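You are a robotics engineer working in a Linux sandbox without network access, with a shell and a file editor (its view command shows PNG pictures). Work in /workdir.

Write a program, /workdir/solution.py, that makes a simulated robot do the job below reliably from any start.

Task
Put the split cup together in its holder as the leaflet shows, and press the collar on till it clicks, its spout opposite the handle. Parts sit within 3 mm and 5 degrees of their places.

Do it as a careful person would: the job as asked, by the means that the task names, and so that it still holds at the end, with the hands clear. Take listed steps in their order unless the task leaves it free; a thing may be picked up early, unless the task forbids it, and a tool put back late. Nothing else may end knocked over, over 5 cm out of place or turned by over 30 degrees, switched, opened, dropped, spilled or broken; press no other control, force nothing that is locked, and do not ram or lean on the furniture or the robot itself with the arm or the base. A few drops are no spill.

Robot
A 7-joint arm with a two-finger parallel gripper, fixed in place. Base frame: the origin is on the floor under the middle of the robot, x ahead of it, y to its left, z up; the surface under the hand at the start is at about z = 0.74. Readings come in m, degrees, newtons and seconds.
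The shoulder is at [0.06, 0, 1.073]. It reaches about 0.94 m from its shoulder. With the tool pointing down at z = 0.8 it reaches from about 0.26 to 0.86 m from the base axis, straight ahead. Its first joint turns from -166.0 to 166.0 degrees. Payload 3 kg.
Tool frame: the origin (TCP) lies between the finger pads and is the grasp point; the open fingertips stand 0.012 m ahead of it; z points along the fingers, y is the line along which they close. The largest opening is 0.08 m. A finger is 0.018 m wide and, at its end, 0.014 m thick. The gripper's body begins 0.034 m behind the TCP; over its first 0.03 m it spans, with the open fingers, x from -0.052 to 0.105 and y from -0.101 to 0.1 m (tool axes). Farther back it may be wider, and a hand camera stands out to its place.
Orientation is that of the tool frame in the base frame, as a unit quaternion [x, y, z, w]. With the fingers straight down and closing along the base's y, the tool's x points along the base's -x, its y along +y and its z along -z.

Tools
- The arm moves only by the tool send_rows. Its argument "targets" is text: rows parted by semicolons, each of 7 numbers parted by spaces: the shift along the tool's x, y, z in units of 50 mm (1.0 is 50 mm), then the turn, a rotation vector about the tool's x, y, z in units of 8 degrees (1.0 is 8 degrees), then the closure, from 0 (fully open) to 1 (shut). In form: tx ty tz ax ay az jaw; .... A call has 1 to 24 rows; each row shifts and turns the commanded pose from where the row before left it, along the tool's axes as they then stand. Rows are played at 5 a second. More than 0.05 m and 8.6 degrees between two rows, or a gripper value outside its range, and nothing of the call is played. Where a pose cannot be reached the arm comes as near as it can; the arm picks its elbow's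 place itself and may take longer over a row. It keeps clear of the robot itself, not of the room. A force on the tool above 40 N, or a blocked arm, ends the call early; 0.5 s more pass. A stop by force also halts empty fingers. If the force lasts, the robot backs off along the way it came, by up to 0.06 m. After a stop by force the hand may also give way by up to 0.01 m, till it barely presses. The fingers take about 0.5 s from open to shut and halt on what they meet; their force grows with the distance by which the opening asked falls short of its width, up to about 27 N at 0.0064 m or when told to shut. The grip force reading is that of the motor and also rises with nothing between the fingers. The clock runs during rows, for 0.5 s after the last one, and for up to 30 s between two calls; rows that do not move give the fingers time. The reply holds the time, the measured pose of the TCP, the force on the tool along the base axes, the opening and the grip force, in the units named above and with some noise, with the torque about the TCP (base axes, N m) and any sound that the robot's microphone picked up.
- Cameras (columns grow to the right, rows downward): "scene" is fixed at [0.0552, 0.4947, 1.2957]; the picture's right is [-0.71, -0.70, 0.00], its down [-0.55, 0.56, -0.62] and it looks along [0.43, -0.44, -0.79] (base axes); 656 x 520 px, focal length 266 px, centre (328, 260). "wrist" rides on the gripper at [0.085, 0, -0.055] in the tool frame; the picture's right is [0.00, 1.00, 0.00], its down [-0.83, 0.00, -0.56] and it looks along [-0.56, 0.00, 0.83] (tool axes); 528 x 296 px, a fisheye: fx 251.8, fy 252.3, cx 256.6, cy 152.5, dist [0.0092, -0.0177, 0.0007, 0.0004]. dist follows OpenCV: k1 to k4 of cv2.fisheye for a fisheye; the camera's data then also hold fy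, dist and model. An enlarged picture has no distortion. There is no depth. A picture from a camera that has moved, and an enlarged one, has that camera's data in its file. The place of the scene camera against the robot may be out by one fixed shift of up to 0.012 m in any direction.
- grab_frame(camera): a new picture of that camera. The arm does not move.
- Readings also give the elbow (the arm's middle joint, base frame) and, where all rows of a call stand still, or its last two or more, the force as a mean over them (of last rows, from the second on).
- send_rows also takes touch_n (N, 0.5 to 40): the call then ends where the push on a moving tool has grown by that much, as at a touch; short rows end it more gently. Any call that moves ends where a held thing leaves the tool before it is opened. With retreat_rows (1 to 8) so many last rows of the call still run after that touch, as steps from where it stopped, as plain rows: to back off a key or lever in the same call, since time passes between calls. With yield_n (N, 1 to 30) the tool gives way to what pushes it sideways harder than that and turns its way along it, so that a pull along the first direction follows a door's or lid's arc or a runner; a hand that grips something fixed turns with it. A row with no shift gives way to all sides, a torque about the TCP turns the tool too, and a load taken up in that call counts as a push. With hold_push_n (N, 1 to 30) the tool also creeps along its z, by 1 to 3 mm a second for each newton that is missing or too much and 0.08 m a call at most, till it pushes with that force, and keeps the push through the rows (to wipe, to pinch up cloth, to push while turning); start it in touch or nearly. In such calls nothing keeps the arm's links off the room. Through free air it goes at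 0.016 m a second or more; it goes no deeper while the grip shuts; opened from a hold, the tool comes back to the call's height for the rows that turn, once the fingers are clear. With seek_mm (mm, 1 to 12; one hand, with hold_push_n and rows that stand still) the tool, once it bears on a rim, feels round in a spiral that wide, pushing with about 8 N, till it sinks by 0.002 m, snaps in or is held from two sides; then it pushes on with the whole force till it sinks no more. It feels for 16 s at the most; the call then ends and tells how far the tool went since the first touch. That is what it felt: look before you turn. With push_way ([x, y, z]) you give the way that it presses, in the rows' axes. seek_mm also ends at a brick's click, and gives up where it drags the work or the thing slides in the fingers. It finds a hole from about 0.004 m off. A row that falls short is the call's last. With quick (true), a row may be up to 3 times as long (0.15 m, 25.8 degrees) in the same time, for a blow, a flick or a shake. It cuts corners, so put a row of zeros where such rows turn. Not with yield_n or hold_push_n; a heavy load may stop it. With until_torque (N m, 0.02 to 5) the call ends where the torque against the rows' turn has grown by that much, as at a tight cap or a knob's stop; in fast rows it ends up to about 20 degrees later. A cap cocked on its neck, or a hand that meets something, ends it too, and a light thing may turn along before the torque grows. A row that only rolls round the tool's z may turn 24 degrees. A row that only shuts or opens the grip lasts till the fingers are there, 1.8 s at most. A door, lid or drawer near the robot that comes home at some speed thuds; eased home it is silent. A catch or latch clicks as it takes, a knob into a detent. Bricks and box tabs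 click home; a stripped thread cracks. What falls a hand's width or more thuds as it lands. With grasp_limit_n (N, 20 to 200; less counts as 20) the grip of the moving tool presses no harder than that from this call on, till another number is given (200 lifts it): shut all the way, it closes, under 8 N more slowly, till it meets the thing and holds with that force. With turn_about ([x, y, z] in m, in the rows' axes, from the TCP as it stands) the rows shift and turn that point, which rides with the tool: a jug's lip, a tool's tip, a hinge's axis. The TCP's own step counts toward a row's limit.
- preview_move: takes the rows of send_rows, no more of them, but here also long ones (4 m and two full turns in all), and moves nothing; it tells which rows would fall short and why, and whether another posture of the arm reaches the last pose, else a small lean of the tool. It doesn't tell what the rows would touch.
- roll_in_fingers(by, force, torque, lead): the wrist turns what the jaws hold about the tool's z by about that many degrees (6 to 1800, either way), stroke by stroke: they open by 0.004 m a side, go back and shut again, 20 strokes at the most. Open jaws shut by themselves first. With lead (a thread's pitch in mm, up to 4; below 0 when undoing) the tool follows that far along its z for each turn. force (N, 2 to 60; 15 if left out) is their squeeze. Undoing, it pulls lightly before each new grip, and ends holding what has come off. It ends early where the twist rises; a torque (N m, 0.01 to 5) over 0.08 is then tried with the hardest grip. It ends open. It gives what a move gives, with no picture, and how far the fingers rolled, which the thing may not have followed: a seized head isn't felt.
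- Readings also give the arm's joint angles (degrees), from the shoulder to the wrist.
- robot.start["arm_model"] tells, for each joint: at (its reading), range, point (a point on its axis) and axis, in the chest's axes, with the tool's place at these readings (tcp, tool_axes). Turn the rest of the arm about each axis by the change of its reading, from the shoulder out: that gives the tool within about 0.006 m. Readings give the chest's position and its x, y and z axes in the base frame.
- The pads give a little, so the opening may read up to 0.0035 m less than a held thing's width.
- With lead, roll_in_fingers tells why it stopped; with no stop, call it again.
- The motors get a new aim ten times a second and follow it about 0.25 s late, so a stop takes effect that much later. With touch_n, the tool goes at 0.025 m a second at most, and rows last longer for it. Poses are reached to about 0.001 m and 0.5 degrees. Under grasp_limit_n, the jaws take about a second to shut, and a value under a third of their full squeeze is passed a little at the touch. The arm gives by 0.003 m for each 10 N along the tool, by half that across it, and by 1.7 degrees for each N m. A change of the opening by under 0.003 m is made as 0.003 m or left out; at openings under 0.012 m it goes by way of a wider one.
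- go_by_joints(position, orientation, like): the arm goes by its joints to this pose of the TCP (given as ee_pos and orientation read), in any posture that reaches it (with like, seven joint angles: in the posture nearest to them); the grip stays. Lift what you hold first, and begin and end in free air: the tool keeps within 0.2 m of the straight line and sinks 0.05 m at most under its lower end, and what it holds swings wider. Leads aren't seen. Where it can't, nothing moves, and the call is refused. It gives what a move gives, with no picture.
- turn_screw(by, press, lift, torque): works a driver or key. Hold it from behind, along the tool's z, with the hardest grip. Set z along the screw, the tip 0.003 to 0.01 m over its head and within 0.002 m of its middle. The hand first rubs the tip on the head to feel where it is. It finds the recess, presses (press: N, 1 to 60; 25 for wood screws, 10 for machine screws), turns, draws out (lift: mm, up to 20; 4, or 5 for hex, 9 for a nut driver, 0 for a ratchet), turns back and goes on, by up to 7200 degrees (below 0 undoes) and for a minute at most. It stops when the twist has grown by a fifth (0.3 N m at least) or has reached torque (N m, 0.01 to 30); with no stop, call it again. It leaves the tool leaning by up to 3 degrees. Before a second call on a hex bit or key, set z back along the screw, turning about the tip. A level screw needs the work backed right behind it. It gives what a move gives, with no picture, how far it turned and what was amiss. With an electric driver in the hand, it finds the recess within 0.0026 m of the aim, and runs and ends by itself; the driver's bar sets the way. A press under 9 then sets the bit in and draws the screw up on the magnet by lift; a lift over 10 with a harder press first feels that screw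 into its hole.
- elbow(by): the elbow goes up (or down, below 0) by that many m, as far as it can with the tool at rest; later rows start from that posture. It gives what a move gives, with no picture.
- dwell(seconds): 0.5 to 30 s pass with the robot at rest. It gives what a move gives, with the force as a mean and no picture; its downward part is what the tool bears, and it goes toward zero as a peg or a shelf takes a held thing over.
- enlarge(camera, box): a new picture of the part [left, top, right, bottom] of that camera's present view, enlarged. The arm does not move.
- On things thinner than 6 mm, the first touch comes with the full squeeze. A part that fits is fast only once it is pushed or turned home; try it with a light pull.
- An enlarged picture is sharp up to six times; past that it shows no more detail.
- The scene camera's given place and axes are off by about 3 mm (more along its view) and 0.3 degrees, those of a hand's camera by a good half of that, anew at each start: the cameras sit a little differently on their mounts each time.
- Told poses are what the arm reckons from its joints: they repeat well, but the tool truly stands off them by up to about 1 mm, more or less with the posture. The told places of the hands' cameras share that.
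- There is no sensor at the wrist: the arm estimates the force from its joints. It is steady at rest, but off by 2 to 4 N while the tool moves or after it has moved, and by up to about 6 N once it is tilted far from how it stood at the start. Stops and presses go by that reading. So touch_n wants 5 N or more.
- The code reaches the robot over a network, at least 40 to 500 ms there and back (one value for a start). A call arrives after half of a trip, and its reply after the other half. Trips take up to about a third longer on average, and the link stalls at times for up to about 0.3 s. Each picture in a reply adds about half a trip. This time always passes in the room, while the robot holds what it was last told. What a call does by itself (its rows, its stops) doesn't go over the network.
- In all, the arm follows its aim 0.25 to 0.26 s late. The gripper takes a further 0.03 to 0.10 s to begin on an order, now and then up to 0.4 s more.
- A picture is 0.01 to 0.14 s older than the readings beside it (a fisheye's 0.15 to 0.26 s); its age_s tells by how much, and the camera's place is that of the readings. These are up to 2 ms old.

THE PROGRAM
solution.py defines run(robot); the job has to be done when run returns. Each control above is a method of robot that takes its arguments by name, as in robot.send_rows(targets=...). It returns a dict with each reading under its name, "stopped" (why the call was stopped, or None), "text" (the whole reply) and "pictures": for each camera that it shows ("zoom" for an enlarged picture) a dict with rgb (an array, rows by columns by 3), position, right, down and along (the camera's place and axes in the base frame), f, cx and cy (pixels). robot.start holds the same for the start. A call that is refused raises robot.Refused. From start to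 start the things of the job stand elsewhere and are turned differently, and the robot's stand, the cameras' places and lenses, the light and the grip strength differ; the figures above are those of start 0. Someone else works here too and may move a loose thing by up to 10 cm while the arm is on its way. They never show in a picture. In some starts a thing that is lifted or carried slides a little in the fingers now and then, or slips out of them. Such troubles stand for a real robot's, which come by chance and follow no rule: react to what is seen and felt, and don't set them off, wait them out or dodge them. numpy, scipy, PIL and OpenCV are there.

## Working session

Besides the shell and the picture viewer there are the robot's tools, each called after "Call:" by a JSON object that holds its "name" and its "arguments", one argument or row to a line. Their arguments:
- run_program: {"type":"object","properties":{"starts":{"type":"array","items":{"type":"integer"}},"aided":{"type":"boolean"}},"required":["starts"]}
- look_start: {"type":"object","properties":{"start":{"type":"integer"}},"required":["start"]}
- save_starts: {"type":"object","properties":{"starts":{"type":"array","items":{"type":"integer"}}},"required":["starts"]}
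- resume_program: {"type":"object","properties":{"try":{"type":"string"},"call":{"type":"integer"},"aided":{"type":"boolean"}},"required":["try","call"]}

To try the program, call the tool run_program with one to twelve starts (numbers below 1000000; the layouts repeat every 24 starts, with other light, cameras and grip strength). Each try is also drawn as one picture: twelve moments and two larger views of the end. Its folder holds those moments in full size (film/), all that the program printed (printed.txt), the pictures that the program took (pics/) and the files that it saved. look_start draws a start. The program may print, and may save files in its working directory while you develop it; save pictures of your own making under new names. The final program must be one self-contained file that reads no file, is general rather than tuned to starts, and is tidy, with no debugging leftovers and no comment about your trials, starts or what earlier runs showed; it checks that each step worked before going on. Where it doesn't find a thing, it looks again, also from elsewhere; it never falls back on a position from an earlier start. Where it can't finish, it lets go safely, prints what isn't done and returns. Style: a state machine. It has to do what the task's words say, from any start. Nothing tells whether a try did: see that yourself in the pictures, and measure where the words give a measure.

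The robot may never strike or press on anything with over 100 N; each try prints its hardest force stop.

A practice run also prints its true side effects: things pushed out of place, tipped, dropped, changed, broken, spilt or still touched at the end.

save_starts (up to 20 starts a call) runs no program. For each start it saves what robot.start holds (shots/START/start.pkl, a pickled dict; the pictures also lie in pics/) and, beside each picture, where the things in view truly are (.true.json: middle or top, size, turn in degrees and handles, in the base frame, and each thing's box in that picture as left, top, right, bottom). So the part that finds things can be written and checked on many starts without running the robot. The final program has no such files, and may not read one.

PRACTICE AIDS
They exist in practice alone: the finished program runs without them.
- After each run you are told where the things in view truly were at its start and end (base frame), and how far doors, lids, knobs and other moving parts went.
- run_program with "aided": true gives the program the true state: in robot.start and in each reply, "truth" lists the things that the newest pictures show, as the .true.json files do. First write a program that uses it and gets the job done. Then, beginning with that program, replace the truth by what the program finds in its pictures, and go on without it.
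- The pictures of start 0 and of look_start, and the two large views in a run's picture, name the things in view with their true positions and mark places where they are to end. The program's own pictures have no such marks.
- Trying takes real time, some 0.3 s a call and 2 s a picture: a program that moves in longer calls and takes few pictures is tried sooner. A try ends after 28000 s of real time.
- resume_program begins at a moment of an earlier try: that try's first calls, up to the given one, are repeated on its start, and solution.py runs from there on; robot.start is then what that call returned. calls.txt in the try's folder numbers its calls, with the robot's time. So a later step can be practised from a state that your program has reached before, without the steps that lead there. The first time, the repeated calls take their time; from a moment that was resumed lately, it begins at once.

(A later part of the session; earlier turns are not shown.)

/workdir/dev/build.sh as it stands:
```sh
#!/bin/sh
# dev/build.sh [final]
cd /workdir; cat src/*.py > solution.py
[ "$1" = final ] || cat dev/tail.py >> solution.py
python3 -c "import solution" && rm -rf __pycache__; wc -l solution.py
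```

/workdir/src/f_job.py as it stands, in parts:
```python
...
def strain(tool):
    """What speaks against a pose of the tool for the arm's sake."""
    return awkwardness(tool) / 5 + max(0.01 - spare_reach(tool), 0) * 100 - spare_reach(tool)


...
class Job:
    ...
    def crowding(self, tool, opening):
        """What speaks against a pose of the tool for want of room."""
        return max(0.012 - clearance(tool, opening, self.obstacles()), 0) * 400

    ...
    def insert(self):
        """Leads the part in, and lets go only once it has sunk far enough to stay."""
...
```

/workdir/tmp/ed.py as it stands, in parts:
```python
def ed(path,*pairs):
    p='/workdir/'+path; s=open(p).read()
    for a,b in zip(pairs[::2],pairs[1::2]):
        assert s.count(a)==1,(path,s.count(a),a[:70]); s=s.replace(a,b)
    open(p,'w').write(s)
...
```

```bash
cd /workdir && cat src/f_job.py; cat dev/tail.py; cat dev/drop.py
```

```text
# ---------------------------------------------------------------- choosing and measuring a hold

HOVER_Z = RIM_Z + 0.05
CARRY_GAP = 35 * MM
TOUCH_N = 10
LEAST_SUPPORT = 0.45
GRIP_ERRORS = [np.array([x, 0, 0]) * MM for x in (-7, -3, 3, 7)]
SLIDES = [np.array([0, 0, z]) * MM for z in (2, 8, 14, 20, 26)]


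def clearance(tool, opening, points):
    """How far the hand stays from points; below 0 it meets them."""
    gap = opening / 2 / MM
    hand = [((-10, -gap - 15, -99), (10, gap + 15, 12)), ((-10, -gap - 32, -99), (10, gap + 32, -12)),
            ((-52, -101, -99), (35, 101, -34)), ((35, -25, -99), (105, 25, -34))]
    local = place(inverse(tool), points) / MM
    return min(np.maximum(low - local, local - high).max(1).min() for low, high in hand) * MM


@dataclass
class Plan:
    """How a part is to be moved: where it is, the grip on it, and where it goes."""
    stand: np.ndarray
    grip: Grip
    goal: np.ndarray

    @property
    def tool(self):
        return within_reach(self.stand @ self.grip.pose)

    @property
    def hover(self):
        return downward((*self.tool[:2, 3], HOVER_Z), yaw_and_tilt(self.tool)[0])


def strain(tool):
    """What speaks against a pose of the tool for the arm's sake."""
    return awkwardness(tool) / 5 + max(0.01 - spare_reach(tool), 0) * 100 - spare_reach(tool)


# ---------------------------------------------------------------- the job

class Job:
    """The state machine. Each state is a method that does one step, checks it and returns the next state."""
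    MOST_VISITS = 16
    LOOKOUTS = [(0, 0), (0, 0.17), (0, -0.17), (-0.15, 0), (0, 0.33), (0, -0.33)]
    # Azimuth, distance from the shoulder's axis, height and yaw: off the mast, over the shoulder and to the front.
    WAY_ROUND_MAST = [(130, 0.53, 1.1, 20), (150, 0.5, 1.2, 90), (170, 0.42, 1.28, 130), (175, 0.25, 1.32, 140),
                      (175, 0.08, 1.32, 130), (60, 0.15, 1.32, 80), (70, 0.45, 1.1, 70)]
    NUDGES = [(0, 0), (0, 0), (1, 0), (-1, 0), (0, 1), (0, -1), (2, 1), (-2, -1), (2, -1), (-2, 1), (0, 2), (0, -2)]

    def __init__(self, robot):
        self.arm = Arm(robot)
        self.todo = parts_in_order()
        self.hints = self.places_to_look(robot.start)
        self.cup = self.overview = self.sighting = self.plan = self.hold = None
        self.any_fallen, self.postponed = False, []
        self.turn_to_next()

    def turn_to_next(self):
        self.home = False       # whether the part has been felt or heard to reach its seat
        self.visits, self.failed_grips, self.false_sightings = Counter(), [], []

    @property
    def part(self):
        return self.todo[0]

    def run(self):
        state = self.get_ready
        while state:
            self.visits[state] += 1
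            try:
                state = state() if self.visits[state] <= self.MOST_VISITS else self.give_up()
            except (Mishap, self.arm.robot.Refused):
                state = self.recover

    # -------- the cup

    @staticmethod
    def places_to_look(start):
        """Where the first pictures show the cup, then places all round the robot's front."""
        spots = [spot_cup(View(picture, white_of(picture))) for picture in start["pictures"].values()]
        ahead = azimuth(np.array(start["ee_pos"]))
        arc = [SHOULDER + 0.62 * heading(np.clip(ahead + by, -105, 105)) for by in (0, 35, -35, 70, -70)]
        return [spot for spot in spots if spot is not None] + arc

    def overlook(self, spot, beyond=0.0, left=0.0):
        """Takes the camera high above a spot of the table, or a little off it."""
        spot = spot + beyond * heading(azimuth(spot)) + left * heading(azimuth(spot) + 90)
        self.arm.travel(at_height(downward(spot - 0.14 * heading(azimuth(spot)), azimuth(spot)), TABLE_Z + 0.28))

    def view_cup(self, yaw, back=0.0):
        """A close picture of the cup and of the place of its handle, looking along a yaw."""
        middle = self.cup[:3, 3]
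        self.arm.travel(downward(middle + 0.085 * UP - 0.02 * heading(azimuth(middle)) - back * heading(yaw), yaw))
        solids = [*CUP_BODY, place(Handle.seat, np.vstack(HANDLE_SHAPE))] if back else CUP_BODY
        return self.arm.look(solids, self.cup, 0.022)

    def get_ready(self):
        """Frees the arm if it begins behind the mast of its stand."""
        def station(side, distance, z, yaw):
            return at_height(downward(SHOULDER + distance * heading(side), yaw), z)

        if abs(azimuth(self.arm.tool[:3, 3])) < 90 or self.arm.can_go(station(40, 0.45, 1.05, 40)):
            return self.survey
        for waypoint in self.WAY_ROUND_MAST:
            with suppress(Mishap):
                self.arm.go(station(*waypoint))
        return self.get_ready

    def survey(self):
        if not self.hints:
            return self.give_up
        self.overlook(self.hints.pop(0))
        self.arm.raise_elbow()
        spot = spot_cup(self.arm.look())
        if spot is not None:
            self.overlook(spot)
            self.arm.white = white_of(self.arm.picture())
            spot = spot_cup(self.arm.look())
        if spot is None:
            return self.survey
        self.cup = pose(spot)
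        return self.gauge

    def gauge(self):
        """Measures the rim from three sides, which gives the cup's place and the camera's in the hand."""
        arm, views, turns, rims = self.arm, [], [], []
        for by in (0, -90, 90):
            views.append(self.view_cup(azimuth(self.cup[:3, 3]) + by))
            rim, support = fit_rim(views[-1], fit_rim(views[-1], self.cup, 14, 3)[0], 4, 3)
            if support < 0.6:
                return self.survey
            self.cup = at_height(pose(rim[:3, 3]), RIM_Z)
            turns.append(arm.tool[:3, :3])
            rims.append(rim[:3, 3] - RIM_Z * UP)
        unknowns = np.vstack([np.c_[np.eye(3)[:, :2], -rotation] for rotation in turns])
        x, y, *offset = np.linalg.lstsq(unknowns, np.concatenate(rims), rcond=None)[0]
        if length(unknowns @ [x, y, *offset] - np.concatenate(rims)) > 3 * MM:
            return self.survey
        arm.mount = arm.mount + offset
        for view, rotation in zip(views, turns):
            view.origin = view.origin + rotation @ offset
        self.cup = pose((x, y, RIM_Z), turn(z=spot_slot(views, (x, y, RIM_Z))))
        return self.inspect

    def remeasure_cup(self, view):
        """The cup has a little play in its holder. Keeps what is known of it where it doesn't show well."""
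        rim, support = fit_rim(view, self.cup, 2, 0.3)
        if support > 0.7:
            self.cup = pose((*rim[:2, 3], RIM_Z), self.cup[:3, :3])

    def inspect(self):
        """Looks into the cup and turns to the first part that isn't in its seat."""
        view = self.view_cup(bearing(-self.cup[:3, 0]), back=0.025)
        if Collar().seating(view, self.cup) == MISSING:
            self.remeasure_cup(view)
            bare = Handle().seating(view, self.cup) == MISSING
            turned, support = fit_slot(view if bare else view.without(HANDLE_SHAPE, self.cup @ Handle.seat), self.cup, 5)
            self.cup = turned if support > 0.65 else self.cup
        while self.todo:
            seating = self.part.seating(view, self.cup)
            if seating == MISSING:
                self.home = False
                return self.find
            if seating == ENTERED and not self.home:
                return self.press if isinstance(self.part, Collar) else self.push_home
            self.todo.pop(0)
            self.turn_to_next()
        return self.finish

    # -------- taking a part

    def sight_part(self, view, expected=None):
        """Looks for the part, apart from other things of its colour; for a standing one first."""
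        part = self.part
        if isinstance(part, Collar):
            view = view.without(HANDLE_SHAPE, self.cup @ Handle.seat)
        if isinstance(part, Handle):
            collar = Collar().sight(view, Collar.rests)
            if collar and collar.score > 0.6:
                view = view.without(COLLAR_SHAPE, collar.pose)
        standing = part.sight(view.without(CUP_BODY, self.cup), part.rests, expected)
        if not self.any_fallen or (standing and standing.score > 0.75):
            return standing
        fallen = part.sight(view, part.fallen_rests, expected)
        in_cup = fallen and length(fallen.middle - self.cup[:3, 3]) < 0.05 and fallen.middle[2] < RIM_Z - 0.02
        return fallen if fallen and not in_cup and fallen.score > (standing.score if standing else 0) + 0.1 else standing

    def find(self):
        for beyond, left in self.LOOKOUTS:
            self.overlook(self.cup[:3, 3], beyond, left)
            view = self.overview = self.arm.look()
            for false in self.false_sightings[:-1]:
                view = view.without(false.rest.shape, false.pose)
            self.sighting = self.sight_part(view)
            if self.sighting and self.sighting.score > 0.4:
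                return self.approach
        if self.any_fallen and not self.false_sightings:
            return self.give_up
        self.any_fallen, self.false_sightings = True, []
        return self.find

    def obstacles(self):
        """Points along the top edges of what stands in the hand's way."""
        side = np.linspace(-68, 68, 15)
        holder = [(x, y, -50) for a in side for b in (-68, 68) for x, y in ((a, b), (b, a))]
        points = [*CUP_RIM, *SLOT_BLOCK, np.array(holder) * MM]
        if isinstance(self.part, Collar):
            points.append(place(Handle.seat, np.vstack(HANDLE_SHAPE)))
        return place(self.cup, np.vstack(points))

    def crowding(self, tool, opening):
        """What speaks against a pose of the tool for want of room."""
        return max(0.012 - clearance(tool, opening, self.obstacles()), 0) * 400

    def best_of(self, plans):
        """The plan that the arm reaches, at both its ends, with the most room for the hand."""
        def cost(plan):
            take, put = plan.stand @ plan.grip.pose, plan.goal @ plan.grip.pose
            failures = sum(length(change_between(take, tool)) < 6 for tool in self.failed_grips)
            return (strain(take) + strain(put) + self.crowding(plan.tool, plan.grip.opening) + plan.grip.drawback
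                    + 2 * failures + length(change_between(take, self.arm.tool)) / 1000)

        return min(plans, key=cost)

    def best_plan(self):
        part, stand = self.part, self.sighting.pose
        if self.sighting.fallen:
            goals = part.stopovers(self.cup, self.sighting.middle)
            return self.best_of(Plan(stand, grip, goal) for grip in part.fallen_grips for goal in goals)
        return self.best_of(Plan(spun(stand, yaw), grip, self.cup @ part.seat)
                            for grip in part.grips for yaw in part.alike)

    def approach(self):
        """Hovers over the part and looks closely, till it is where the hand expects it."""
        arm, last = self.arm, self.sighting
        self.plan = first = self.best_plan()
        arm.opening = first.grip.opening
        arm.travel(first.hover)
        self.sighting = self.sight_part(arm.look(self.part.shape, last.pose, 0.025), last.middle)
        if not self.sighting or self.sighting.score < 0.55:
            self.any_fallen = self.any_fallen or bool(self.false_sightings)
            self.false_sightings.append(last)
            self.failed_grips.append(first.tool)
            return self.find
        self.plan = self.best_plan()
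        miss = change_between(first.hover, self.plan.hover)
        if length(miss[:3]) > 12 or length(miss[3:]) > 12:
            return self.approach
        if isinstance(self.part, Divider) and angle_between(self.sighting.pose[:3, 2], UP) > 10:
            return self.size_up
        return self.grasp

    def holding(self):
        return -3 * MM < self.arm.width - self.plan.grip.width < 2 * MM and self.arm.width > 0.8 * MM

    def let_go(self):
        """Opens the fingers and draws them back."""
        self.hold = None
        self.arm.set_opening(self.plan.grip.opening)
        self.arm.go(advanced(self.arm.aim, -0.03))
        self.arm.rise(HOVER_Z)

    def grasp(self):
        arm, tool = self.arm, self.plan.tool
        arm.opening = self.plan.grip.opening
        arm.go(advanced(tool, min(tool[2, 3] - HOVER_Z + 0.01, -0.03)))
        arm.go(tool, step=0.005, touch=TOUCH_N, pressing=self.sighting.fallen)
        return self.pinch if arm.tool[2, 3] < tool[2, 3] + 2.5 * MM else self.back_off

    def pinch(self):
        """Shuts the fingers, and makes sure that they hold the part as planned."""
        part, grip = self.part, self.plan.grip
        self.hold = grip.squeezed(inverse(self.arm.tool) @ self.plan.stand)
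        self.arm.set_opening(0)
        if not self.holding():
            return self.back_off
        if self.sighting.fallen:
            return self.set_down
        if self.measure_hold(part.grip_spread, part.grip_spread, GRIP_ERRORS) < 0.25:
            return self.back_off
        self.hold = grip.squeezed(self.hold)
        return self.lift

    def back_off(self):
        self.failed_grips.append(self.plan.tool)
        self.let_go()
        return self.find

    def measure_hold(self, spread, wider_spread, shifts):
        """Measures the part in the fingers, where it may be off by one of the shifts. Tells how well it showed."""
        arm, part = self.arm, self.part
        corners = np.vstack(part.shape)
        view = arm.look([corners, corners - 0.025 * UP], arm.tool @ self.hold, 0.006)
        found, support = fit([view], part.held_shape, part.colour, arm.tool @ self.hold, spread, 2.5)
        guesses = [arm.tool @ shifted(self.hold, shift) for shift in shifts]
        elsewhere = best_fit(view, part.held_shape, part.colour, guesses, wider_spread)
        if elsewhere[1] > support + 0.08:
            found, support = elsewhere
        if support > LEAST_SUPPORT:
            self.hold = part.settled(inverse(arm.tool) @ found, self.plan.grip)
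        return support

    def measure_slide(self):
        return self.measure_hold(self.part.held_spread, self.part.slid_spread, SLIDES) > LEAST_SUPPORT

    def carry_height(self):
        """The tool's height at which the held part is clear of the cup and of the other parts."""
        lowest = place(self.arm.tool @ self.hold, np.vstack(self.part.shape))[:, 2].min()
        return self.arm.tool[2, 3] + RIM_Z + CARRY_GAP - lowest

    def lift(self):
        self.arm.go(advanced(self.arm.aim, -0.025), step=0.008)
        self.arm.rise(self.carry_height())
        self.measure_slide()
        if not self.holding():
            return self.recover
        return self.align if self.part.overlap(self.hold) > self.part.least_overlap else self.put_back

    def put_down(self, where):
        """Lowers the held part till it rests at a pose, and lets go."""
        tool = within_reach(where @ inverse(self.hold), where[:3, 3])
        self.arm.rise(self.carry_height())
        self.arm.go(at_height(tool, max(self.carry_height(), tool[2, 3] + 0.03)))
        self.arm.go(shifted(tool, 0.03 * UP), step=0.01, touch=TOUCH_N)
        self.arm.go(shifted(tool, -1 * MM * UP), step=0.004, touch=TOUCH_N, pressing=True)
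        self.let_go()

    def put_back(self):
        """Sets a part that is badly held down where it stood, to take it anew."""
        self.put_down(self.plan.stand)
        return self.find

    # -------- a part that has fallen over

    def size_up(self):
        """Decides how to go about a divider that doesn't stand in its slot."""
        place_in_line = sum(isinstance(part, Divider) for part in self.todo) - 1
        on_cup = length(self.sighting.middle - self.cup[:3, 3]) < 0.07 and self.sighting.middle[2] > RIM_Z - 0.01
        if place_in_line and not on_cup and self.part not in self.postponed:
            # The dividers that still stand in the block are in the hand's way.
            self.postponed.append(self.part)
            self.todo.insert(place_in_line, self.todo.pop(0))
            self.turn_to_next()
            return self.find
        tool = self.plan.stand @ self.plan.grip.pose
        propped = self.sighting.fallen and angle_between(tool[:3, 2], -UP) > 5
        cramped = clearance(tool, self.plan.grip.opening, self.obstacles()) < 0 or self.failed_grips
        return self.drag if propped or (cramped and not on_cup) else self.grasp

    def drag(self):
        """Presses on a divider that lies propped or hemmed in, and draws it out onto bare table."""
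        arm, middle, cup = self.arm, self.sighting.middle, self.cup[:3, 3]
        spots = [middle + far * heading(way) for way in range(0, 360, 10) for far in np.arange(0.04, 0.2, 0.02)]
        spots = [spot for spot in spots if length((spot - cup)[:2]) > 0.15 and spare_reach(downward(spot, 0)) > 0.02]
        by = open_spot(self.overview, self.part.colour, middle, spots) - middle

        def cost(tool):
            way = [shifted(tool, by * share) for share in (0, 0.25, 0.5, 1)]
            return (max(strain(pose) + self.crowding(pose, 0) for pose in way) + 40 * length(tool[:3, 3] - middle)
                    + angle_between(tool[:3, 2], -UP) / 20)

        tips = place(self.sighting.pose, [np.array([x, 0, z]) * MM for x in (-20, 0, 20) for z in (13, 29, 45)])
        tool = min((advanced(downward(tip, yaw) @ pose(rotation=turn(y=lean)), -FINGERTIP)
                    for tip in tips for yaw in range(0, 360, 20) for lean in (0, 12)), key=cost)
        arm.opening = 0
        arm.travel(at_height(tool, HOVER_Z))
        arm.go(shifted(tool, 0.02 * UP), step=0.005, touch=TOUCH_N)
        arm.go(at_height(tool, TABLE_Z + FINGERTIP), step=0.004, touch=6, pressing=True)
        arm.draw_along(by, push=7)
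        arm.rise(HOVER_Z)
        self.failed_grips = []
        return self.find

    def set_down(self):
        """Takes a part that had fallen over to where it can be gripped the usual way."""
        self.put_down(self.plan.goal)
        return self.scoop if isinstance(self.part, Divider) else self.find

    def scoop(self):
        """Slips a finger under the divider's edge that juts out over the rim, and tips it up between the fingers."""
        arm, part, flat = self.arm, self.part, self.plan.goal
        raised = flat @ pose(rotation=turn(x=-52))
        grip = replace(part.grips[1], opening=40 * MM)
        self.sighting = replace(self.sighting, pose=raised)
        self.plan = self.best_of(Plan(spun(raised, yaw), grip, self.cup @ part.seat) for yaw in part.alike)
        edge = part.height * UP
        under = shifted(self.plan.tool, place(flat, edge) - place(raised, edge) + 16 * MM * raised[:3, 1])
        arm.opening = grip.opening
        arm.rise(RIM_Z + 0.07)
        arm.go(advanced(under, -0.07))
        if arm.go(under, step=0.004, touch=TOUCH_N):
            return self.back_off
        arm.go(self.plan.tool, step=0.003)
        return self.pinch

    # -------- fitting it

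    def entry(self):
        """The tool's pose at which the held part just enters, the point that does, and how far to go on."""
        part, jams = self.part, self.visits[self.insert] - 1
        nudge = np.array(self.NUDGES[jams % len(self.NUDGES)] if jams > 0 else (0, 0)) * 0.7 * MM
        entry = self.cup @ shifted(part.seat, np.r_[nudge, part.travel])
        upright, mouth, depth = entry @ inverse(self.hold), place(entry, part.mouth), part.deepest(self.hold)
        if spare_reach(advanced(upright, depth)) < 0.004:
            depth = min(depth, part.least_depth + 5 * MM)
        return within_reach(upright, mouth, depth), mouth, depth

    def align(self):
        """Carries the part over its seat and measures both once more."""
        arm, part = self.arm, self.part
        arm.rise(self.carry_height())
        above = self.entry()[0]
        arm.go(advanced(above, -CARRY_GAP - (RIM_Z - (above @ self.hold)[2, 3])))
        if not (self.measure_slide() and self.holding()):
            return self.put_back if self.holding() else self.recover
        self.remeasure_cup(arm.look(CUP_RIM, self.cup).without(part.shape, arm.tool @ self.hold))
        return self.insert

    def insert(self):
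        """Leads the part in, and lets go only once it has sunk far enough to stay."""
        arm, part = self.arm, self.part
        tool, mouth, depth = self.entry()
        arm.go(advanced(tool, -CARRY_GAP))
        for attempt in range(5):
            if attempt:
                arm.go(advanced(tool, -6 * MM))
            if arm.go(advanced(tool, -2.5 * MM), step=0.004, touch=TOUCH_N):
                break
            miss = (place(arm.tool @ self.hold, part.mouth) - mouth) @ tool[:3, :2]
            if length(miss) < part.play:
                break
        arm.go(advanced(tool, depth), step=0.003, touch=TOUCH_N, pressing=True)
        sunk = (place(arm.tool @ self.hold, part.mouth) - mouth) @ tool[:3, 2]
        if sunk < part.least_depth:
            arm.go(advanced(tool, -0.02), step=0.01)
            return self.align
        self.home = isinstance(part, Handle) and sunk > part.travel - 1.5 * MM
        self.let_go()
        return self.inspect

    def push_home(self):
        """Pushes a part that stands proud down with shut fingers."""
        arm, seat = self.arm, self.cup @ self.part.seat
        top = place(seat, self.part.height * UP)
        tool = within_reach(downward(top + FINGERTIP * UP, bearing(-seat[:3, 0])), top)
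        arm.opening = 0
        arm.travel(shifted(tool, 0.065 * UP))
        arm.go(shifted(tool, -8 * MM * UP), step=0.004, touch=12, pressing=True)
        self.home = isinstance(self.part, Handle) and arm.tool[2, 3] < tool[2, 3] + 2 * MM
        arm.rise(RIM_Z + 0.08)
        return self.inspect

    def press(self):
        """Presses on the collar's ledge, with one finger on either side, a little harder each time till it clicks."""
        arm, ledge = self.arm, place(self.cup @ Collar.seat, 11.5 * MM * UP)
        yaw = azimuth(ledge) + 45 * ((self.visits[self.press] - 1) % 4)
        tool = within_reach(downward(ledge + FINGERTIP * UP, yaw), ledge)
        arm.opening = 71 * MM
        arm.travel(shifted(tool, 0.05 * UP))
        arm.go(shifted(tool, 0.02 * UP))
        arm.go(shifted(tool, -8 * MM * UP), step=0.003, touch=6, pressing=True)
        for stroke in (7, 2, 2, 2, 2):
            if "snap" not in arm.heard:
                arm.go(shifted(arm.aim, -stroke * MM * UP), step=0.002, pressing=True)
        self.home = "snap" in arm.heard
        arm.rise(RIM_Z + 0.08)
        return self.inspect

    # -------- ends and mishaps

    def recover(self):
        """After a blocked move or a slip: backs off, and finds out how things stand."""
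        self.arm.rise(RIM_Z + 0.08)
        if self.hold is not None and self.holding():
            return self.set_down if self.sighting.fallen else self.align
        self.any_fallen = self.any_fallen or self.hold is not None
        self.hold = None
        return self.survey if self.cup is None else self.inspect

    def finish(self):
        self.arm.rise(RIM_Z + 0.15)
        print("Done: the dividers and the handle are in their seats, and the collar has clicked.")

    def give_up(self):
        with suppress(Mishap, self.arm.robot.Refused):
            if self.hold is not None:
                self.put_back()
        with suppress(Mishap, self.arm.robot.Refused):
            self.arm.rise(RIM_Z + 0.15)
        print("Not done:", ", ".join(part.name for part in self.todo))


def run(robot):
    Job(robot).run()


# ======== dev logging (not part of the final program)
import io as _io, contextlib as _cl, pickle as _pk, traceback as _tb
_LOG=[]; _ST=dict(state='',job=None,t=0,truth=None,n=0)
np.set_printoptions(precision=2,suppress=True,linewidth=200)
def _r(x,k=2): return np.round(np.asarray(x,float),k).tolist()
class _Robot:
    def __init__(s,r): s.r=r; s.start=r.start; s.Refused=r.Refused
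    def __getattr__(s,name):
        def call(**k):
            try: rep=getattr(s.r,name)(**k)
            except s.Refused as e: print('   REFUSED',name,e); raise
            _ST['n']+=1; _ST['t']=rep.get('time',_ST['t']); _ST['rep']=rep if 'ee_pos' in rep else _ST.get('rep')
            if rep.get('heard'): print('   HEARD',rep['heard'],rep.get('contact_force'))
            if rep.get('stopped') and 'as much as was asked' not in rep['stopped']: print('   STOP',rep['stopped'],rep['ee_pos'],rep['contact_force'])
            if name in('grab_frame','enlarge'):
                j=_ST['job']; a=j.arm; _ST['truth']=rep.get('truth')
                _LOG.append(dict(n=_ST['n'],cam=k['camera'] if name=='grab_frame' else 'zoom',tag=_ST['state'],p=a.tool[:3,3].copy(),R=a.tool[:3,:3].copy(),width=a.width,truth=rep.get('truth'),time=_ST['t'],mount=a.mount.copy(),white=a.white.copy(),cup=j.cup,hold=j.hold))
            return rep
        return call
def _wrap_state(name):
    f=getattr(Job,name)
    def g(self):
        _ST['state']=name+' '+(self.part.name if self.todo else ''); print('%s #%d t%.0f'%(_ST['state'],_ST['n'],_ST['t']))
        r=f(self)
        if name in('gauge','inspect') and self.cup is not None: print('   cup',_r(self.cup[:2,3]*1000,1),_r(bearing(self.cup[:3,0])),'mount',_r((self.arm.mount-CAMERA_MOUNT)*1000,1))
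        if name in('find','approach') and self.sighting: print('   sight',"t%.0f"%angle_between(UP,self.sighting.pose[:3,2]),_r(self.sighting.middle*1000,0),_r(bearing(self.sighting.pose[:3,0]),0),_r(self.sighting.score))
        if name=='approach' and self.plan: print('   grip',_r(self.plan.grip.pose[:3,3]*1000,0),_r(bearing(-self.plan.grip.pose[:3,0]),0),'lean',_r(angle_between(-UP,self.plan.tool[:3,2]),1))
        if name in('pinch','lift','align') and self.hold is not None: print('   hold',_r(change_between(inverse(self.plan.grip.pose),self.hold),1),'w',self.arm.width,'sup',_r(_ST.get('sup',0)),'ov',_r(self.part.overlap(self.hold)*1000,1))
        return r
    g.__name__=name; setattr(Job,name,g)
for _n in 'get_ready survey gauge inspect find approach grasp lift put_back align insert push_home press recover give_up finish pinch back_off size_up drag set_down scoop'.split():
    if hasattr(Job,_n): _wrap_state(_n)
_fit=fit
def fit(*a,**k):
    r=_fit(*a,**k)
    if a[2] is not None: _ST.setdefault('sups',[]).append(r[1]); _ST['sup']=max(_ST['sups'])
    return r
_look=Arm.look
def _look2(self,*a,**k):
    _ST['sups']=[]; return _look(self,*a,**k)
Arm.look=_look2
_go=Arm.go
def _go2(self,target,*a,**k):
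    r=_go(self,target,*a,**k); j=_ST['job']; d=change_between(within_reach(target),self.tool)
    if _ST['state'].startswith('insert') and j.hold is not None and k.get('touch'):
        m=place(inverse(j.cup@j.part.seat)@self.tool@j.hold,j.part.mouth)-j.part.mouth-j.part.travel*UP
        print('   mouth',_r(m*1000,1),'touch' if r else '',_r(change_between(j.cup@j.part.seat,self.tool@j.hold)[3:],1))
    elif r: print('   touch',_r(d[:3],1),_ST['rep']['contact_force'])
    elif not k.get('pressing') and length(d[:3])>3: print('   OFF',_r(d,1),_ST['rep']['joint angles'])
    return r
Arm.go=_go2
def run(robot):
    b=_io.StringIO()
    try:
        with _cl.redirect_stdout(b):
            _ST['job']=j=Job(_Robot(robot)); j.run(); print('END t%.0f calls %d'%(_ST['t'],_ST['n']))
    except Exception: b.write(_tb.format_exc())
    finally: open('out.txt','w').write(b.getvalue()); _pk.dump(_LOG,open('log.pkl','wb')); print(*b.getvalue().splitlines()[-2:])
# practice harness: lets one part go in mid-carry. DROP=(names, stop afterwards)
_rows=Arm.rows; _D={}
def _rows2(self,poses):
    t=_rows(self,poses); j=_ST['job']
    if 'rng' not in _D:
        _D['rng']=g=np.random.default_rng(int(abs(self.first_tool[:3,3]).sum()*1e4)); _D['k']=DROP[0][g.integers(len(DROP[0]))]; _D['f']=g.uniform(*DROP[2])
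    if _ST['state'].startswith('align') and 7-len(j.todo)==_D['k'] and 'done' not in _D and len(poses)>3:
        R=[r.split() for r in t.split('; ')]; k=int(_D['f']*len(R)); _D['done']=1
        for r in R[k:]: r[6]='%.3f'%(1-(j.plan.grip.width+.004)/.08)
        t='; '.join(' '.join(r) for r in R); print('   OFF DROP',j.part.name,k,len(R))
    return t
Arm.rows=_rows2
if DROP[1]:
    _find=Job.find
    def _find2(self):
        if 'done' not in _D: return _find(self)
        _ST['state']='dropped'
        for b,l in [(0,.17),(0,-.17),(0,0)]: self.overlook(self.cup[:3,3],b,l); self.arm.look()
        self.arm.look([box((-220,220),(-170,170),(-68,))],pose(self.cup[:3,3],turn(z=azimuth(self.cup[:3,3])+90)))
    Job.find=_find2
```

```bash
cd /workdir && cat tmp/ed.py && cat dev/sum.py && cat dev/logs.py && python3 - <<'E'
import sys; sys.path.insert(0,'tmp')
from ed import *
ed('src/f_job.py',"max(strain(pose) + self.crowding(pose, 0) for pose in way)","max(strain(step) + self.crowding(step, 0) for step in way)")
E
dev/build.sh; ls runs | tail -3
```

```text
def ed(path,*pairs):
    p='/workdir/'+path; s=open(p).read()
    for a,b in zip(pairs[::2],pairs[1::2]):
        assert s.count(a)==1,(path,s.count(a),a[:70]); s=s.replace(a,b)
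    open(p,'w').write(s)
def between(path,a,b,new):
    p='/workdir/'+path; s=open(p).read(); assert s.count(a)==1,(path,s.count(a),a); i=s.index(a); j=s.index(b,i+1) if b else len(s)
    open(p,'w').write(s[:i]+new+s[j:])
import sys,glob,re,collections
# python3 dev/sum.py 017 : anomalies of each run of a batch
for run in sorted(glob.glob('/workdir/runs/%s_*'%sys.argv[1]),key=lambda r:int(r.split('start')[-1])):
    try: L=open(run+'/out.txt').read().splitlines()
    except OSError: print(run,'no out'); continue
    seq=collections.OrderedDict(); notes=[]; state=''; part=''; lows=[]
    for l in L:
        m=re.match(r'(\w+) (.*)#(\d+) t',l)
        if m:
            state,part,n=m.group(1),m.group(2).strip(),m.group(3)
            seq.setdefault(part,[]).append(state); continue
        s=l.strip(); tag='%s/%s#%s '%(part[:3],state,n)
        if s.startswith(('STOP','OFF','REFUSED')) or (s.startswith('HEARD') and 'snap' not in s) or (s.startswith('touch') and state not in('press','put_back','push_home','drag','set_down')): notes.append(tag+s[:70])
        if s.startswith('hold'):
            v=eval(s[5:s.index(']')+1]); sup=float(s.split('sup')[1].split()[0])
            if v[2]<-2.5 and not (notes and 'slid' in notes[-1] and abs(float(notes[-1].split()[-1])-v[2])<1.5 and part[:3]==notes[-1][:3]): notes.append(tag+'slid %.1f'%v[2])
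            if sup<.55: notes.append(tag+'sup %.2f'%sup)
        if s.startswith('mouth') and 'touch' in s:
            v=eval(s[6:s.index(']')+1])
            if -v[2]<{'h':30,'c':4}.get(part[0],12): notes.append(tag+'jam %s'%v)
    ab=dict(find='f',approach='a',grasp='g',lift='l',align='A',insert='I',inspect='.',put_back='B',push_home='H',press='P',recover='R',give_up='X',survey='s',get_ready='',gauge='G',finish='',pinch='',back_off='b',size_up='Z',drag='D',set_down='S',scoop='C')
    norm={'lon':'sG.faglAI.','med':'faglAI.'*2,'sho':'faglAI.'*2,'han':'faglAI.','col':'faglAI.P.','':''}
    odd=['%s:%s'%(p[:3],q) for p,q in((p,''.join(ab.get(x,'?') for x in q)) for p,q in seq.items()) if q!=norm[p[:3]]]
    print(run.split('start')[-1],'OK' if any(l.startswith('Done') for l in L) else 'FAIL '+L[-2][:80],L[-1][4:9],*odd,*['| '+n for n in notes[:int(sys.argv[2]) if len(sys.argv)>2 else 8]])
import sys,pickle,json,glob,cv2,numpy as np
sys.path.insert(0,'/workdir/dev')
from mont import mont
def pic(run,e):
    f=f"{run}/pics/{e['n']:03d}_{e['cam']}"
    c=json.load(open(f+'.json'))
    for k in ('position','right','down','along','dist'):
        if k in c: c[k]=np.array(c[k])
    c['rgb']=cv2.imread(f+'.png')[:,:,::-1].copy()
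    return c
def load(run):
    L=pickle.load(open(run+'/log.pkl','rb'))
    files=sorted(glob.glob(run+'/pics/*.png'),key=lambda f:int(f.split('/')[-1].split('_')[0]))
    files=[f for f in files if not f.split('/')[-1].startswith('000')]
    if len(files)==len(L):
        for e,f in zip(L,files): e['n']=int(f.split('/')[-1].split('_')[0])
    else: print('count mismatch',run,len(files),len(L))
    return L
if __name__=='__main__':
    ims=[]
    for spec in sys.argv[3:]:
        run,tags=spec.split(':'); L=load(run)
        for tag in tags.split(','):
            k=0
            if '#' in tag: tag,k=tag.split('#'); k=int(k)
            e=[e for e in L if e['tag'].startswith(tag)][k]
            im=pic(run,e)['rgb']; cv2.putText(im,f"{run[-7:]} {e['tag']}",(4,18),0,0.6,(255,0,0),2); ims.append(im)
    mont(ims,int(sys.argv[1]),int(sys.argv[2]))
1391 solution.py
037_start142
037_start143
037_start144
```

Call:
{"name": "run_program", "arguments": {
  "starts": [124,139,140]
}}

```text
start 124: the program ran to its end; ended at 403 s after 228 calls; force stops 0; side effects: none; picture: runs/038_start124/film.png
truly, at the start (base frame, m): short divider middle [0.024, 0.758, 0.775], turned 1.0 degrees; medium divider middle [0.026, 0.662, 0.775], turned 1.0 degrees; long divider middle [0.024, 0.79, 0.775], turned 1.0 degrees; medium divider middle [0.025, 0.726, 0.775], turned 1.0 degrees; short divider middle [0.025, 0.694, 0.775], turned 1.0 degrees; slide-in handle middle [0.106, 0.517, 0.756], turned -70.0 degrees; spout collar middle [0.226, 0.536, 0.752], turned -2.0 degrees; slotted block middle [0.025, 0.726, 0.751], turned 1.0 degrees; pouring strainer middle [-0.195, 0.527, 0.757], turned 0.0 degrees; split cup body middle [0.209, 0.687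, 0.777], turned 0.0 degrees; drip tray middle [-0.195, 0.702, 0.747], turned 0.0 degrees
truly, at the end (base frame, m): short divider middle [0.204, 0.722, 0.779], turned -180.0 degrees; medium divider middle [0.205, 0.705, 0.779], turned -180.0 degrees; long divider middle [0.205, 0.688, 0.779], turned -180.0 degrees; medium divider middle [0.206, 0.671, 0.779], turned -180.0 degrees; short divider middle [0.205, 0.654, 0.779], turned -180.0 degrees; slide-in handle middle [0.282, 0.688, 0.782], turned 0.0 degrees; spout collar middle [0.201, 0.688, 0.812], turned -1.0 degrees; split cup body middle [0.209, 0.688, 0.777], turned 0.0 degrees; slotted block middle [0.025, 0.722, 0.751], turned 1.0 degrees; split cup leaflet middle [0.189, 0.959, 0.873], turned 8.0 degrees
Done: the dividers and the handle are in their seats, and the collar has clicked. END t403 calls 228

start 139: the program ran to its end; ended at 381 s after 196 calls; force stops 0; side effects: none; picture: runs/038_start139/film.png
truly, at the start (base frame, m): short divider middle [0.435, 0.555, 0.775], turned -34.0 degrees; medium divider middle [0.382, 0.475, 0.775], turned -34.0 degrees; long divider middle [0.452, 0.582, 0.775], turned -34.0 degrees; medium divider middle [0.417, 0.528, 0.775], turned -34.0 degrees; short divider middle [0.399, 0.502, 0.775], turned -34.0 degrees; slide-in handle middle [0.528, 0.128, 0.756], turned -60.0 degrees; spout collar middle [0.672, 0.242, 0.752], turned 77.0 degrees; split cup body middle [0.528, 0.373, 0.777], turned -45.0 degrees; slotted block middle [0.417, 0.528, 0.751], turned -34.0 degrees
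truly, at the end (base frame, m): short divider middle [0.55, 0.4, 0.779], turned 134.0 degrees; medium divider middle [0.537, 0.388, 0.779], turned 134.0 degrees; long divider middle [0.525, 0.376, 0.779], turned 134.0 degrees; medium divider middle [0.513, 0.365, 0.779], turned 134.0 degrees; short divider middle [0.501, 0.352, 0.779], turned 134.0 degrees; slide-in handle middle [0.579, 0.321, 0.782], turned -46.0 degrees; spout collar middle [0.523, 0.379, 0.812], turned -47.0 degrees; split cup body middle [0.528, 0.373, 0.777], turned -46.0 degrees; slotted block middle [0.418, 0.528, 0.751], turned -35.0 degrees; split cup leaflet middle [0.71, 0.588, 0.873], turned -38.0 degrees
Done: the dividers and the handle are in their seats, and the collar has clicked. END t380 calls 196

start 140: the program ran to its end; ended at 331 s after 209 calls; force stops 0; side effects: none; picture: runs/038_start140/film.png
truly, at the start (base frame, m): short divider middle [-0.006, 0.709, 0.775], turned 6.0 degrees; medium divider middle [0.005, 0.613, 0.775], turned 6.0 degrees; long divider middle [-0.01, 0.741, 0.775], turned 6.0 degrees; medium divider middle [-0.003, 0.677, 0.775], turned 6.0 degrees; short divider middle [0.001, 0.645, 0.775], turned 6.0 degrees; slide-in handle middle [0.183, 0.516, 0.756], turned 23.0 degrees; spout collar middle [0.323, 0.69, 0.752], turned 166.0 degrees; split cup body middle [0.159, 0.687, 0.777], turned 0.0 degrees; slotted block middle [-0.003, 0.677, 0.751], turned 6.0 degrees; pouring strainer middle [-0.245, 0.527, 0.757], turned 0.0 degrees
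truly, at the end (base frame, m): short divider middle [0.155, 0.721, 0.779], turned -180.0 degrees; medium divider middle [0.155, 0.705, 0.779], turned -180.0 degrees; long divider middle [0.155, 0.688, 0.779], turned -180.0 degrees; medium divider middle [0.155, 0.671, 0.779], turned 180.0 degrees; short divider middle [0.155, 0.654, 0.779], turned -180.0 degrees; slide-in handle middle [0.232, 0.688, 0.782], turned 0.0 degrees; spout collar middle [0.151, 0.688, 0.812], turned -1.0 degrees; split cup body middle [0.159, 0.688, 0.777], turned 0.0 degrees; slotted block middle [-0.002, 0.676, 0.751], turned 7.0 degrees; split cup leaflet middle [0.172, 0.963, 0.873], turned 14.0 degrees
Done: the dividers and the handle are in their seats, and the collar has clicked. END t330 calls 209
```

```bash
cd /workdir && python3 dev/sum.py 038 12; grep -n -A70 'recover' runs/038_start124/out.txt | grep -v mouth | head -130
```

```text
124 OK t403  lon:sG.fagbfagbfaglAI. han:fagbfaglAI. | lon/grasp#20 touch [0.1, 0.9, -12.2] [1.4, -2.3, 0.9] | lon/grasp#30 touch [1.4, -0.4, -9.9] [0.4, -0.1, 1.1]
139 OK t380  | med/lift#47 slid -10.0
140 OK t330  han:fagbfaglAI.
```

```bash
cd /workdir && head -50 runs/038_start124/out.txt; grep -A22 'find handle' runs/038_start124/out.txt | head -40;  grep -A22 'find handle' runs/038_start140/out.txt | head -30
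```

```text
get_ready long divider #0 t0
survey long divider #1 t0
gauge long divider #7 t7
   cup [205.2, 687.0] 0.0 mount [-0.2, -0.3, 2.2]
inspect long divider #14 t22
   cup [205.3, 687.1] -0.09 mount [-0.2, -0.3, 2.2]
find long divider #16 t24
   sight t0 [25.0, 787.0, 783.0] 179.0 0.53
approach long divider #18 t28
   sight t0 [22.0, 790.0, 776.0] 1.0 0.74
   grip [0.0, 0.0, 40.0] 180.0 lean 0.3
grasp long divider #20 t32
   touch [0.1, 0.9, -12.2] [1.4, -2.3, 0.9]
back_off long divider #22 t38
find long divider #25 t42
   sight t0 [26.0, 786.0, 783.0] 178.0 0.52
approach long divider #28 t47
   sight t0 [25.0, 790.0, 776.0] 1.0 0.74
   grip [0.0, 0.0, 40.0] 180.0 lean 0.0
grasp long divider #30 t52
   touch [1.4, -0.4, -9.9] [0.4, -0.1, 1.1]
back_off long divider #32 t58
find long divider #35 t61
   sight t0 [25.0, 786.0, 783.0] 179.0 0.54
approach long divider #38 t66
   sight t0 [24.0, 790.0, 775.0] 1.0 0.75
   grip [0.0, 0.0, 48.0] 180.0 lean 0.1
grasp long divider #40 t70
pinch long divider #42 t76
   hold [-0.5, 0.0, -0.4, 0.0, -0.0, -0.0] w 0.0026 sup 0.78 ov 21.6
lift long divider #44 t78
   hold [-0.5, 0.0, -0.6, 0.0, -0.0, -0.0] w 0.0026 sup 0.69 ov 21.4
align long divider #47 t82
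   hold [-0.5, 0.0, -0.7, 0.0, 0.0, 0.0] w 0.0026 sup 0.8 ov 21.3
insert long divider #51 t89
   mouth [0.5, 0.2, 2.4]  [-0.1, 0.0, 0.2]
   mouth [0.5, 0.4, -34.9]  [-0.1, 0.0, 0.2]
inspect long divider #57 t102
   cup [205.3, 687.6] 0.07 mount [-0.2, -0.3, 2.2]
find medium divider #60 t105
   sight t1 [26.0, 662.0, 783.0] 0.0 0.87
approach medium divider #62 t109
   sight t1 [25.0, 662.0, 776.0] 1.0 0.85
   grip [0.0, 0.0, 40.0] 180.0 lean 0.6
grasp medium divider #64 t114
pinch medium divider #66 t120
   hold [-0.6, 0.0, 0.0, 0.0, -0.0, 0.0] w 0.0026 sup 0.75 ov 30.0
lift medium divider #68 t121
   hold [-0.6, -0.0, 0.2, -0.0, -0.0, 0.0] w 0.0026 sup 0.89 ov 30.2
align medium divider #71 t125
find handle #158 t279
   sight t0 [107.0, 517.0, 756.0] -70.0 0.86
approach handle #160 t284
   sight t0 [107.0, 517.0, 756.0] -70.0 0.92
   grip [1.0, 0.0, 20.0] 180.0 lean 0.1
grasp handle #162 t287
pinch handle #164 t295
   hold [-0.2, -0.0, 0.2, -0.0, 0.2, -0.0] w 0.0 sup 0.88 ov 24.2
back_off handle #165 t296
find handle #168 t300
   sight t0 [73.0, 598.0, 756.0] -71.0 0.86
approach handle #171 t304
   sight t0 [72.0, 598.0, 756.0] -71.0 0.93
   grip [1.0, 0.0, 20.0] 180.0 lean 0.1
grasp handle #173 t308
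pinch handle #175 t315
   hold [1.2, 0.0, 0.5, 0.0, -0.2, -0.0] w 0.0135 sup 0.87 ov 24.5
lift handle #177 t316
   hold [1.2, -0.2, 0.4, -0.0, -0.2, 0.1] w 0.0135 sup 0.94 ov 24.4
align handle #180 t320
   hold [1.1, 0.1, 0.3, 0.0, -0.2, 0.1] w 0.0135 sup 0.92 ov 24.3
insert handle #183 t324
   mouth [0.5, 0.7, 3.4]  [0.1, 0.0, -0.2]
   mouth [0.1, -0.1, 2.6]  [-0.1, -0.2, 0.3]
   mouth [0.2, 0.2, -32.4]  [0.0, -0.1, 0.3]
inspect handle #191 t340
   cup [204.9, 687.5] -0.0 mount [-0.2, -0.3, 2.2]
find collar #194 t342
   sight t0 [227.0, 536.0, 751.0] -3.0 0.86
approach collar #196 t347
   sight t0 [227.0, 536.0, 752.0] -2.0 0.93
   grip [-19.0, -52.0, 24.0] 160.0 lean 0.1
find handle #137 t206
   sight t0 [183.0, 516.0, 756.0] 23.0 0.91
approach handle #139 t210
   sight t0 [183.0, 517.0, 757.0] 22.0 0.98
   grip [1.0, 0.0, 20.0] 180.0 lean 0.2
grasp handle #141 t215
pinch handle #143 t222
   hold [-0.1, 0.0, 0.5, 0.0, -0.3, -0.0] w 0.0 sup 1.0 ov 24.5
back_off handle #144 t223
find handle #147 t227
   sight t0 [248.0, 513.0, 756.0] 20.0 0.9
approach handle #150 t233
   sight t0 [248.0, 513.0, 757.0] 20.0 0.98
   grip [1.0, 0.0, 20.0] 180.0 lean 0.1
grasp handle #152 t238
pinch handle #154 t244
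   hold [1.0, -0.0, -0.0, -0.0, -0.2, 0.0] w 0.0135 sup 0.91 ov 24.0
lift handle #156 t245
   hold [1.0, 0.2, -0.1, 0.0, -0.2, 0.1] w 0.0132 sup 0.99 ov 23.9
align handle #159 t249
   hold [1.0, 0.3, -0.2, 0.2, -0.2, 0.1] w 0.0135 sup 0.93 ov 23.8
insert handle #162 t251
   mouth [0.2, 0.1, 2.2]  [-0.1, 0.1, -0.1]
   mouth [0.0, 0.3, -31.7]  [0.0, 0.2, 0.0]
inspect handle #168 t262
   cup [153.7, 688.1] -0.15 mount [-0.9, -1.2, 3.6]
find collar #171 t265
   sight t0 [324.0, 690.0, 752.0] 164.0 0.89
approach collar #173 t269
   sight t0 [323.0, 690.0, 752.0] 166.0 0.97
```

```bash
cd /workdir && dev/build.sh && (echo "DROP=([0,1,2,3,4],False,(0.05,0.95))"; cat dev/drop.py) >> solution.py
```

```text
1391 solution.py
```

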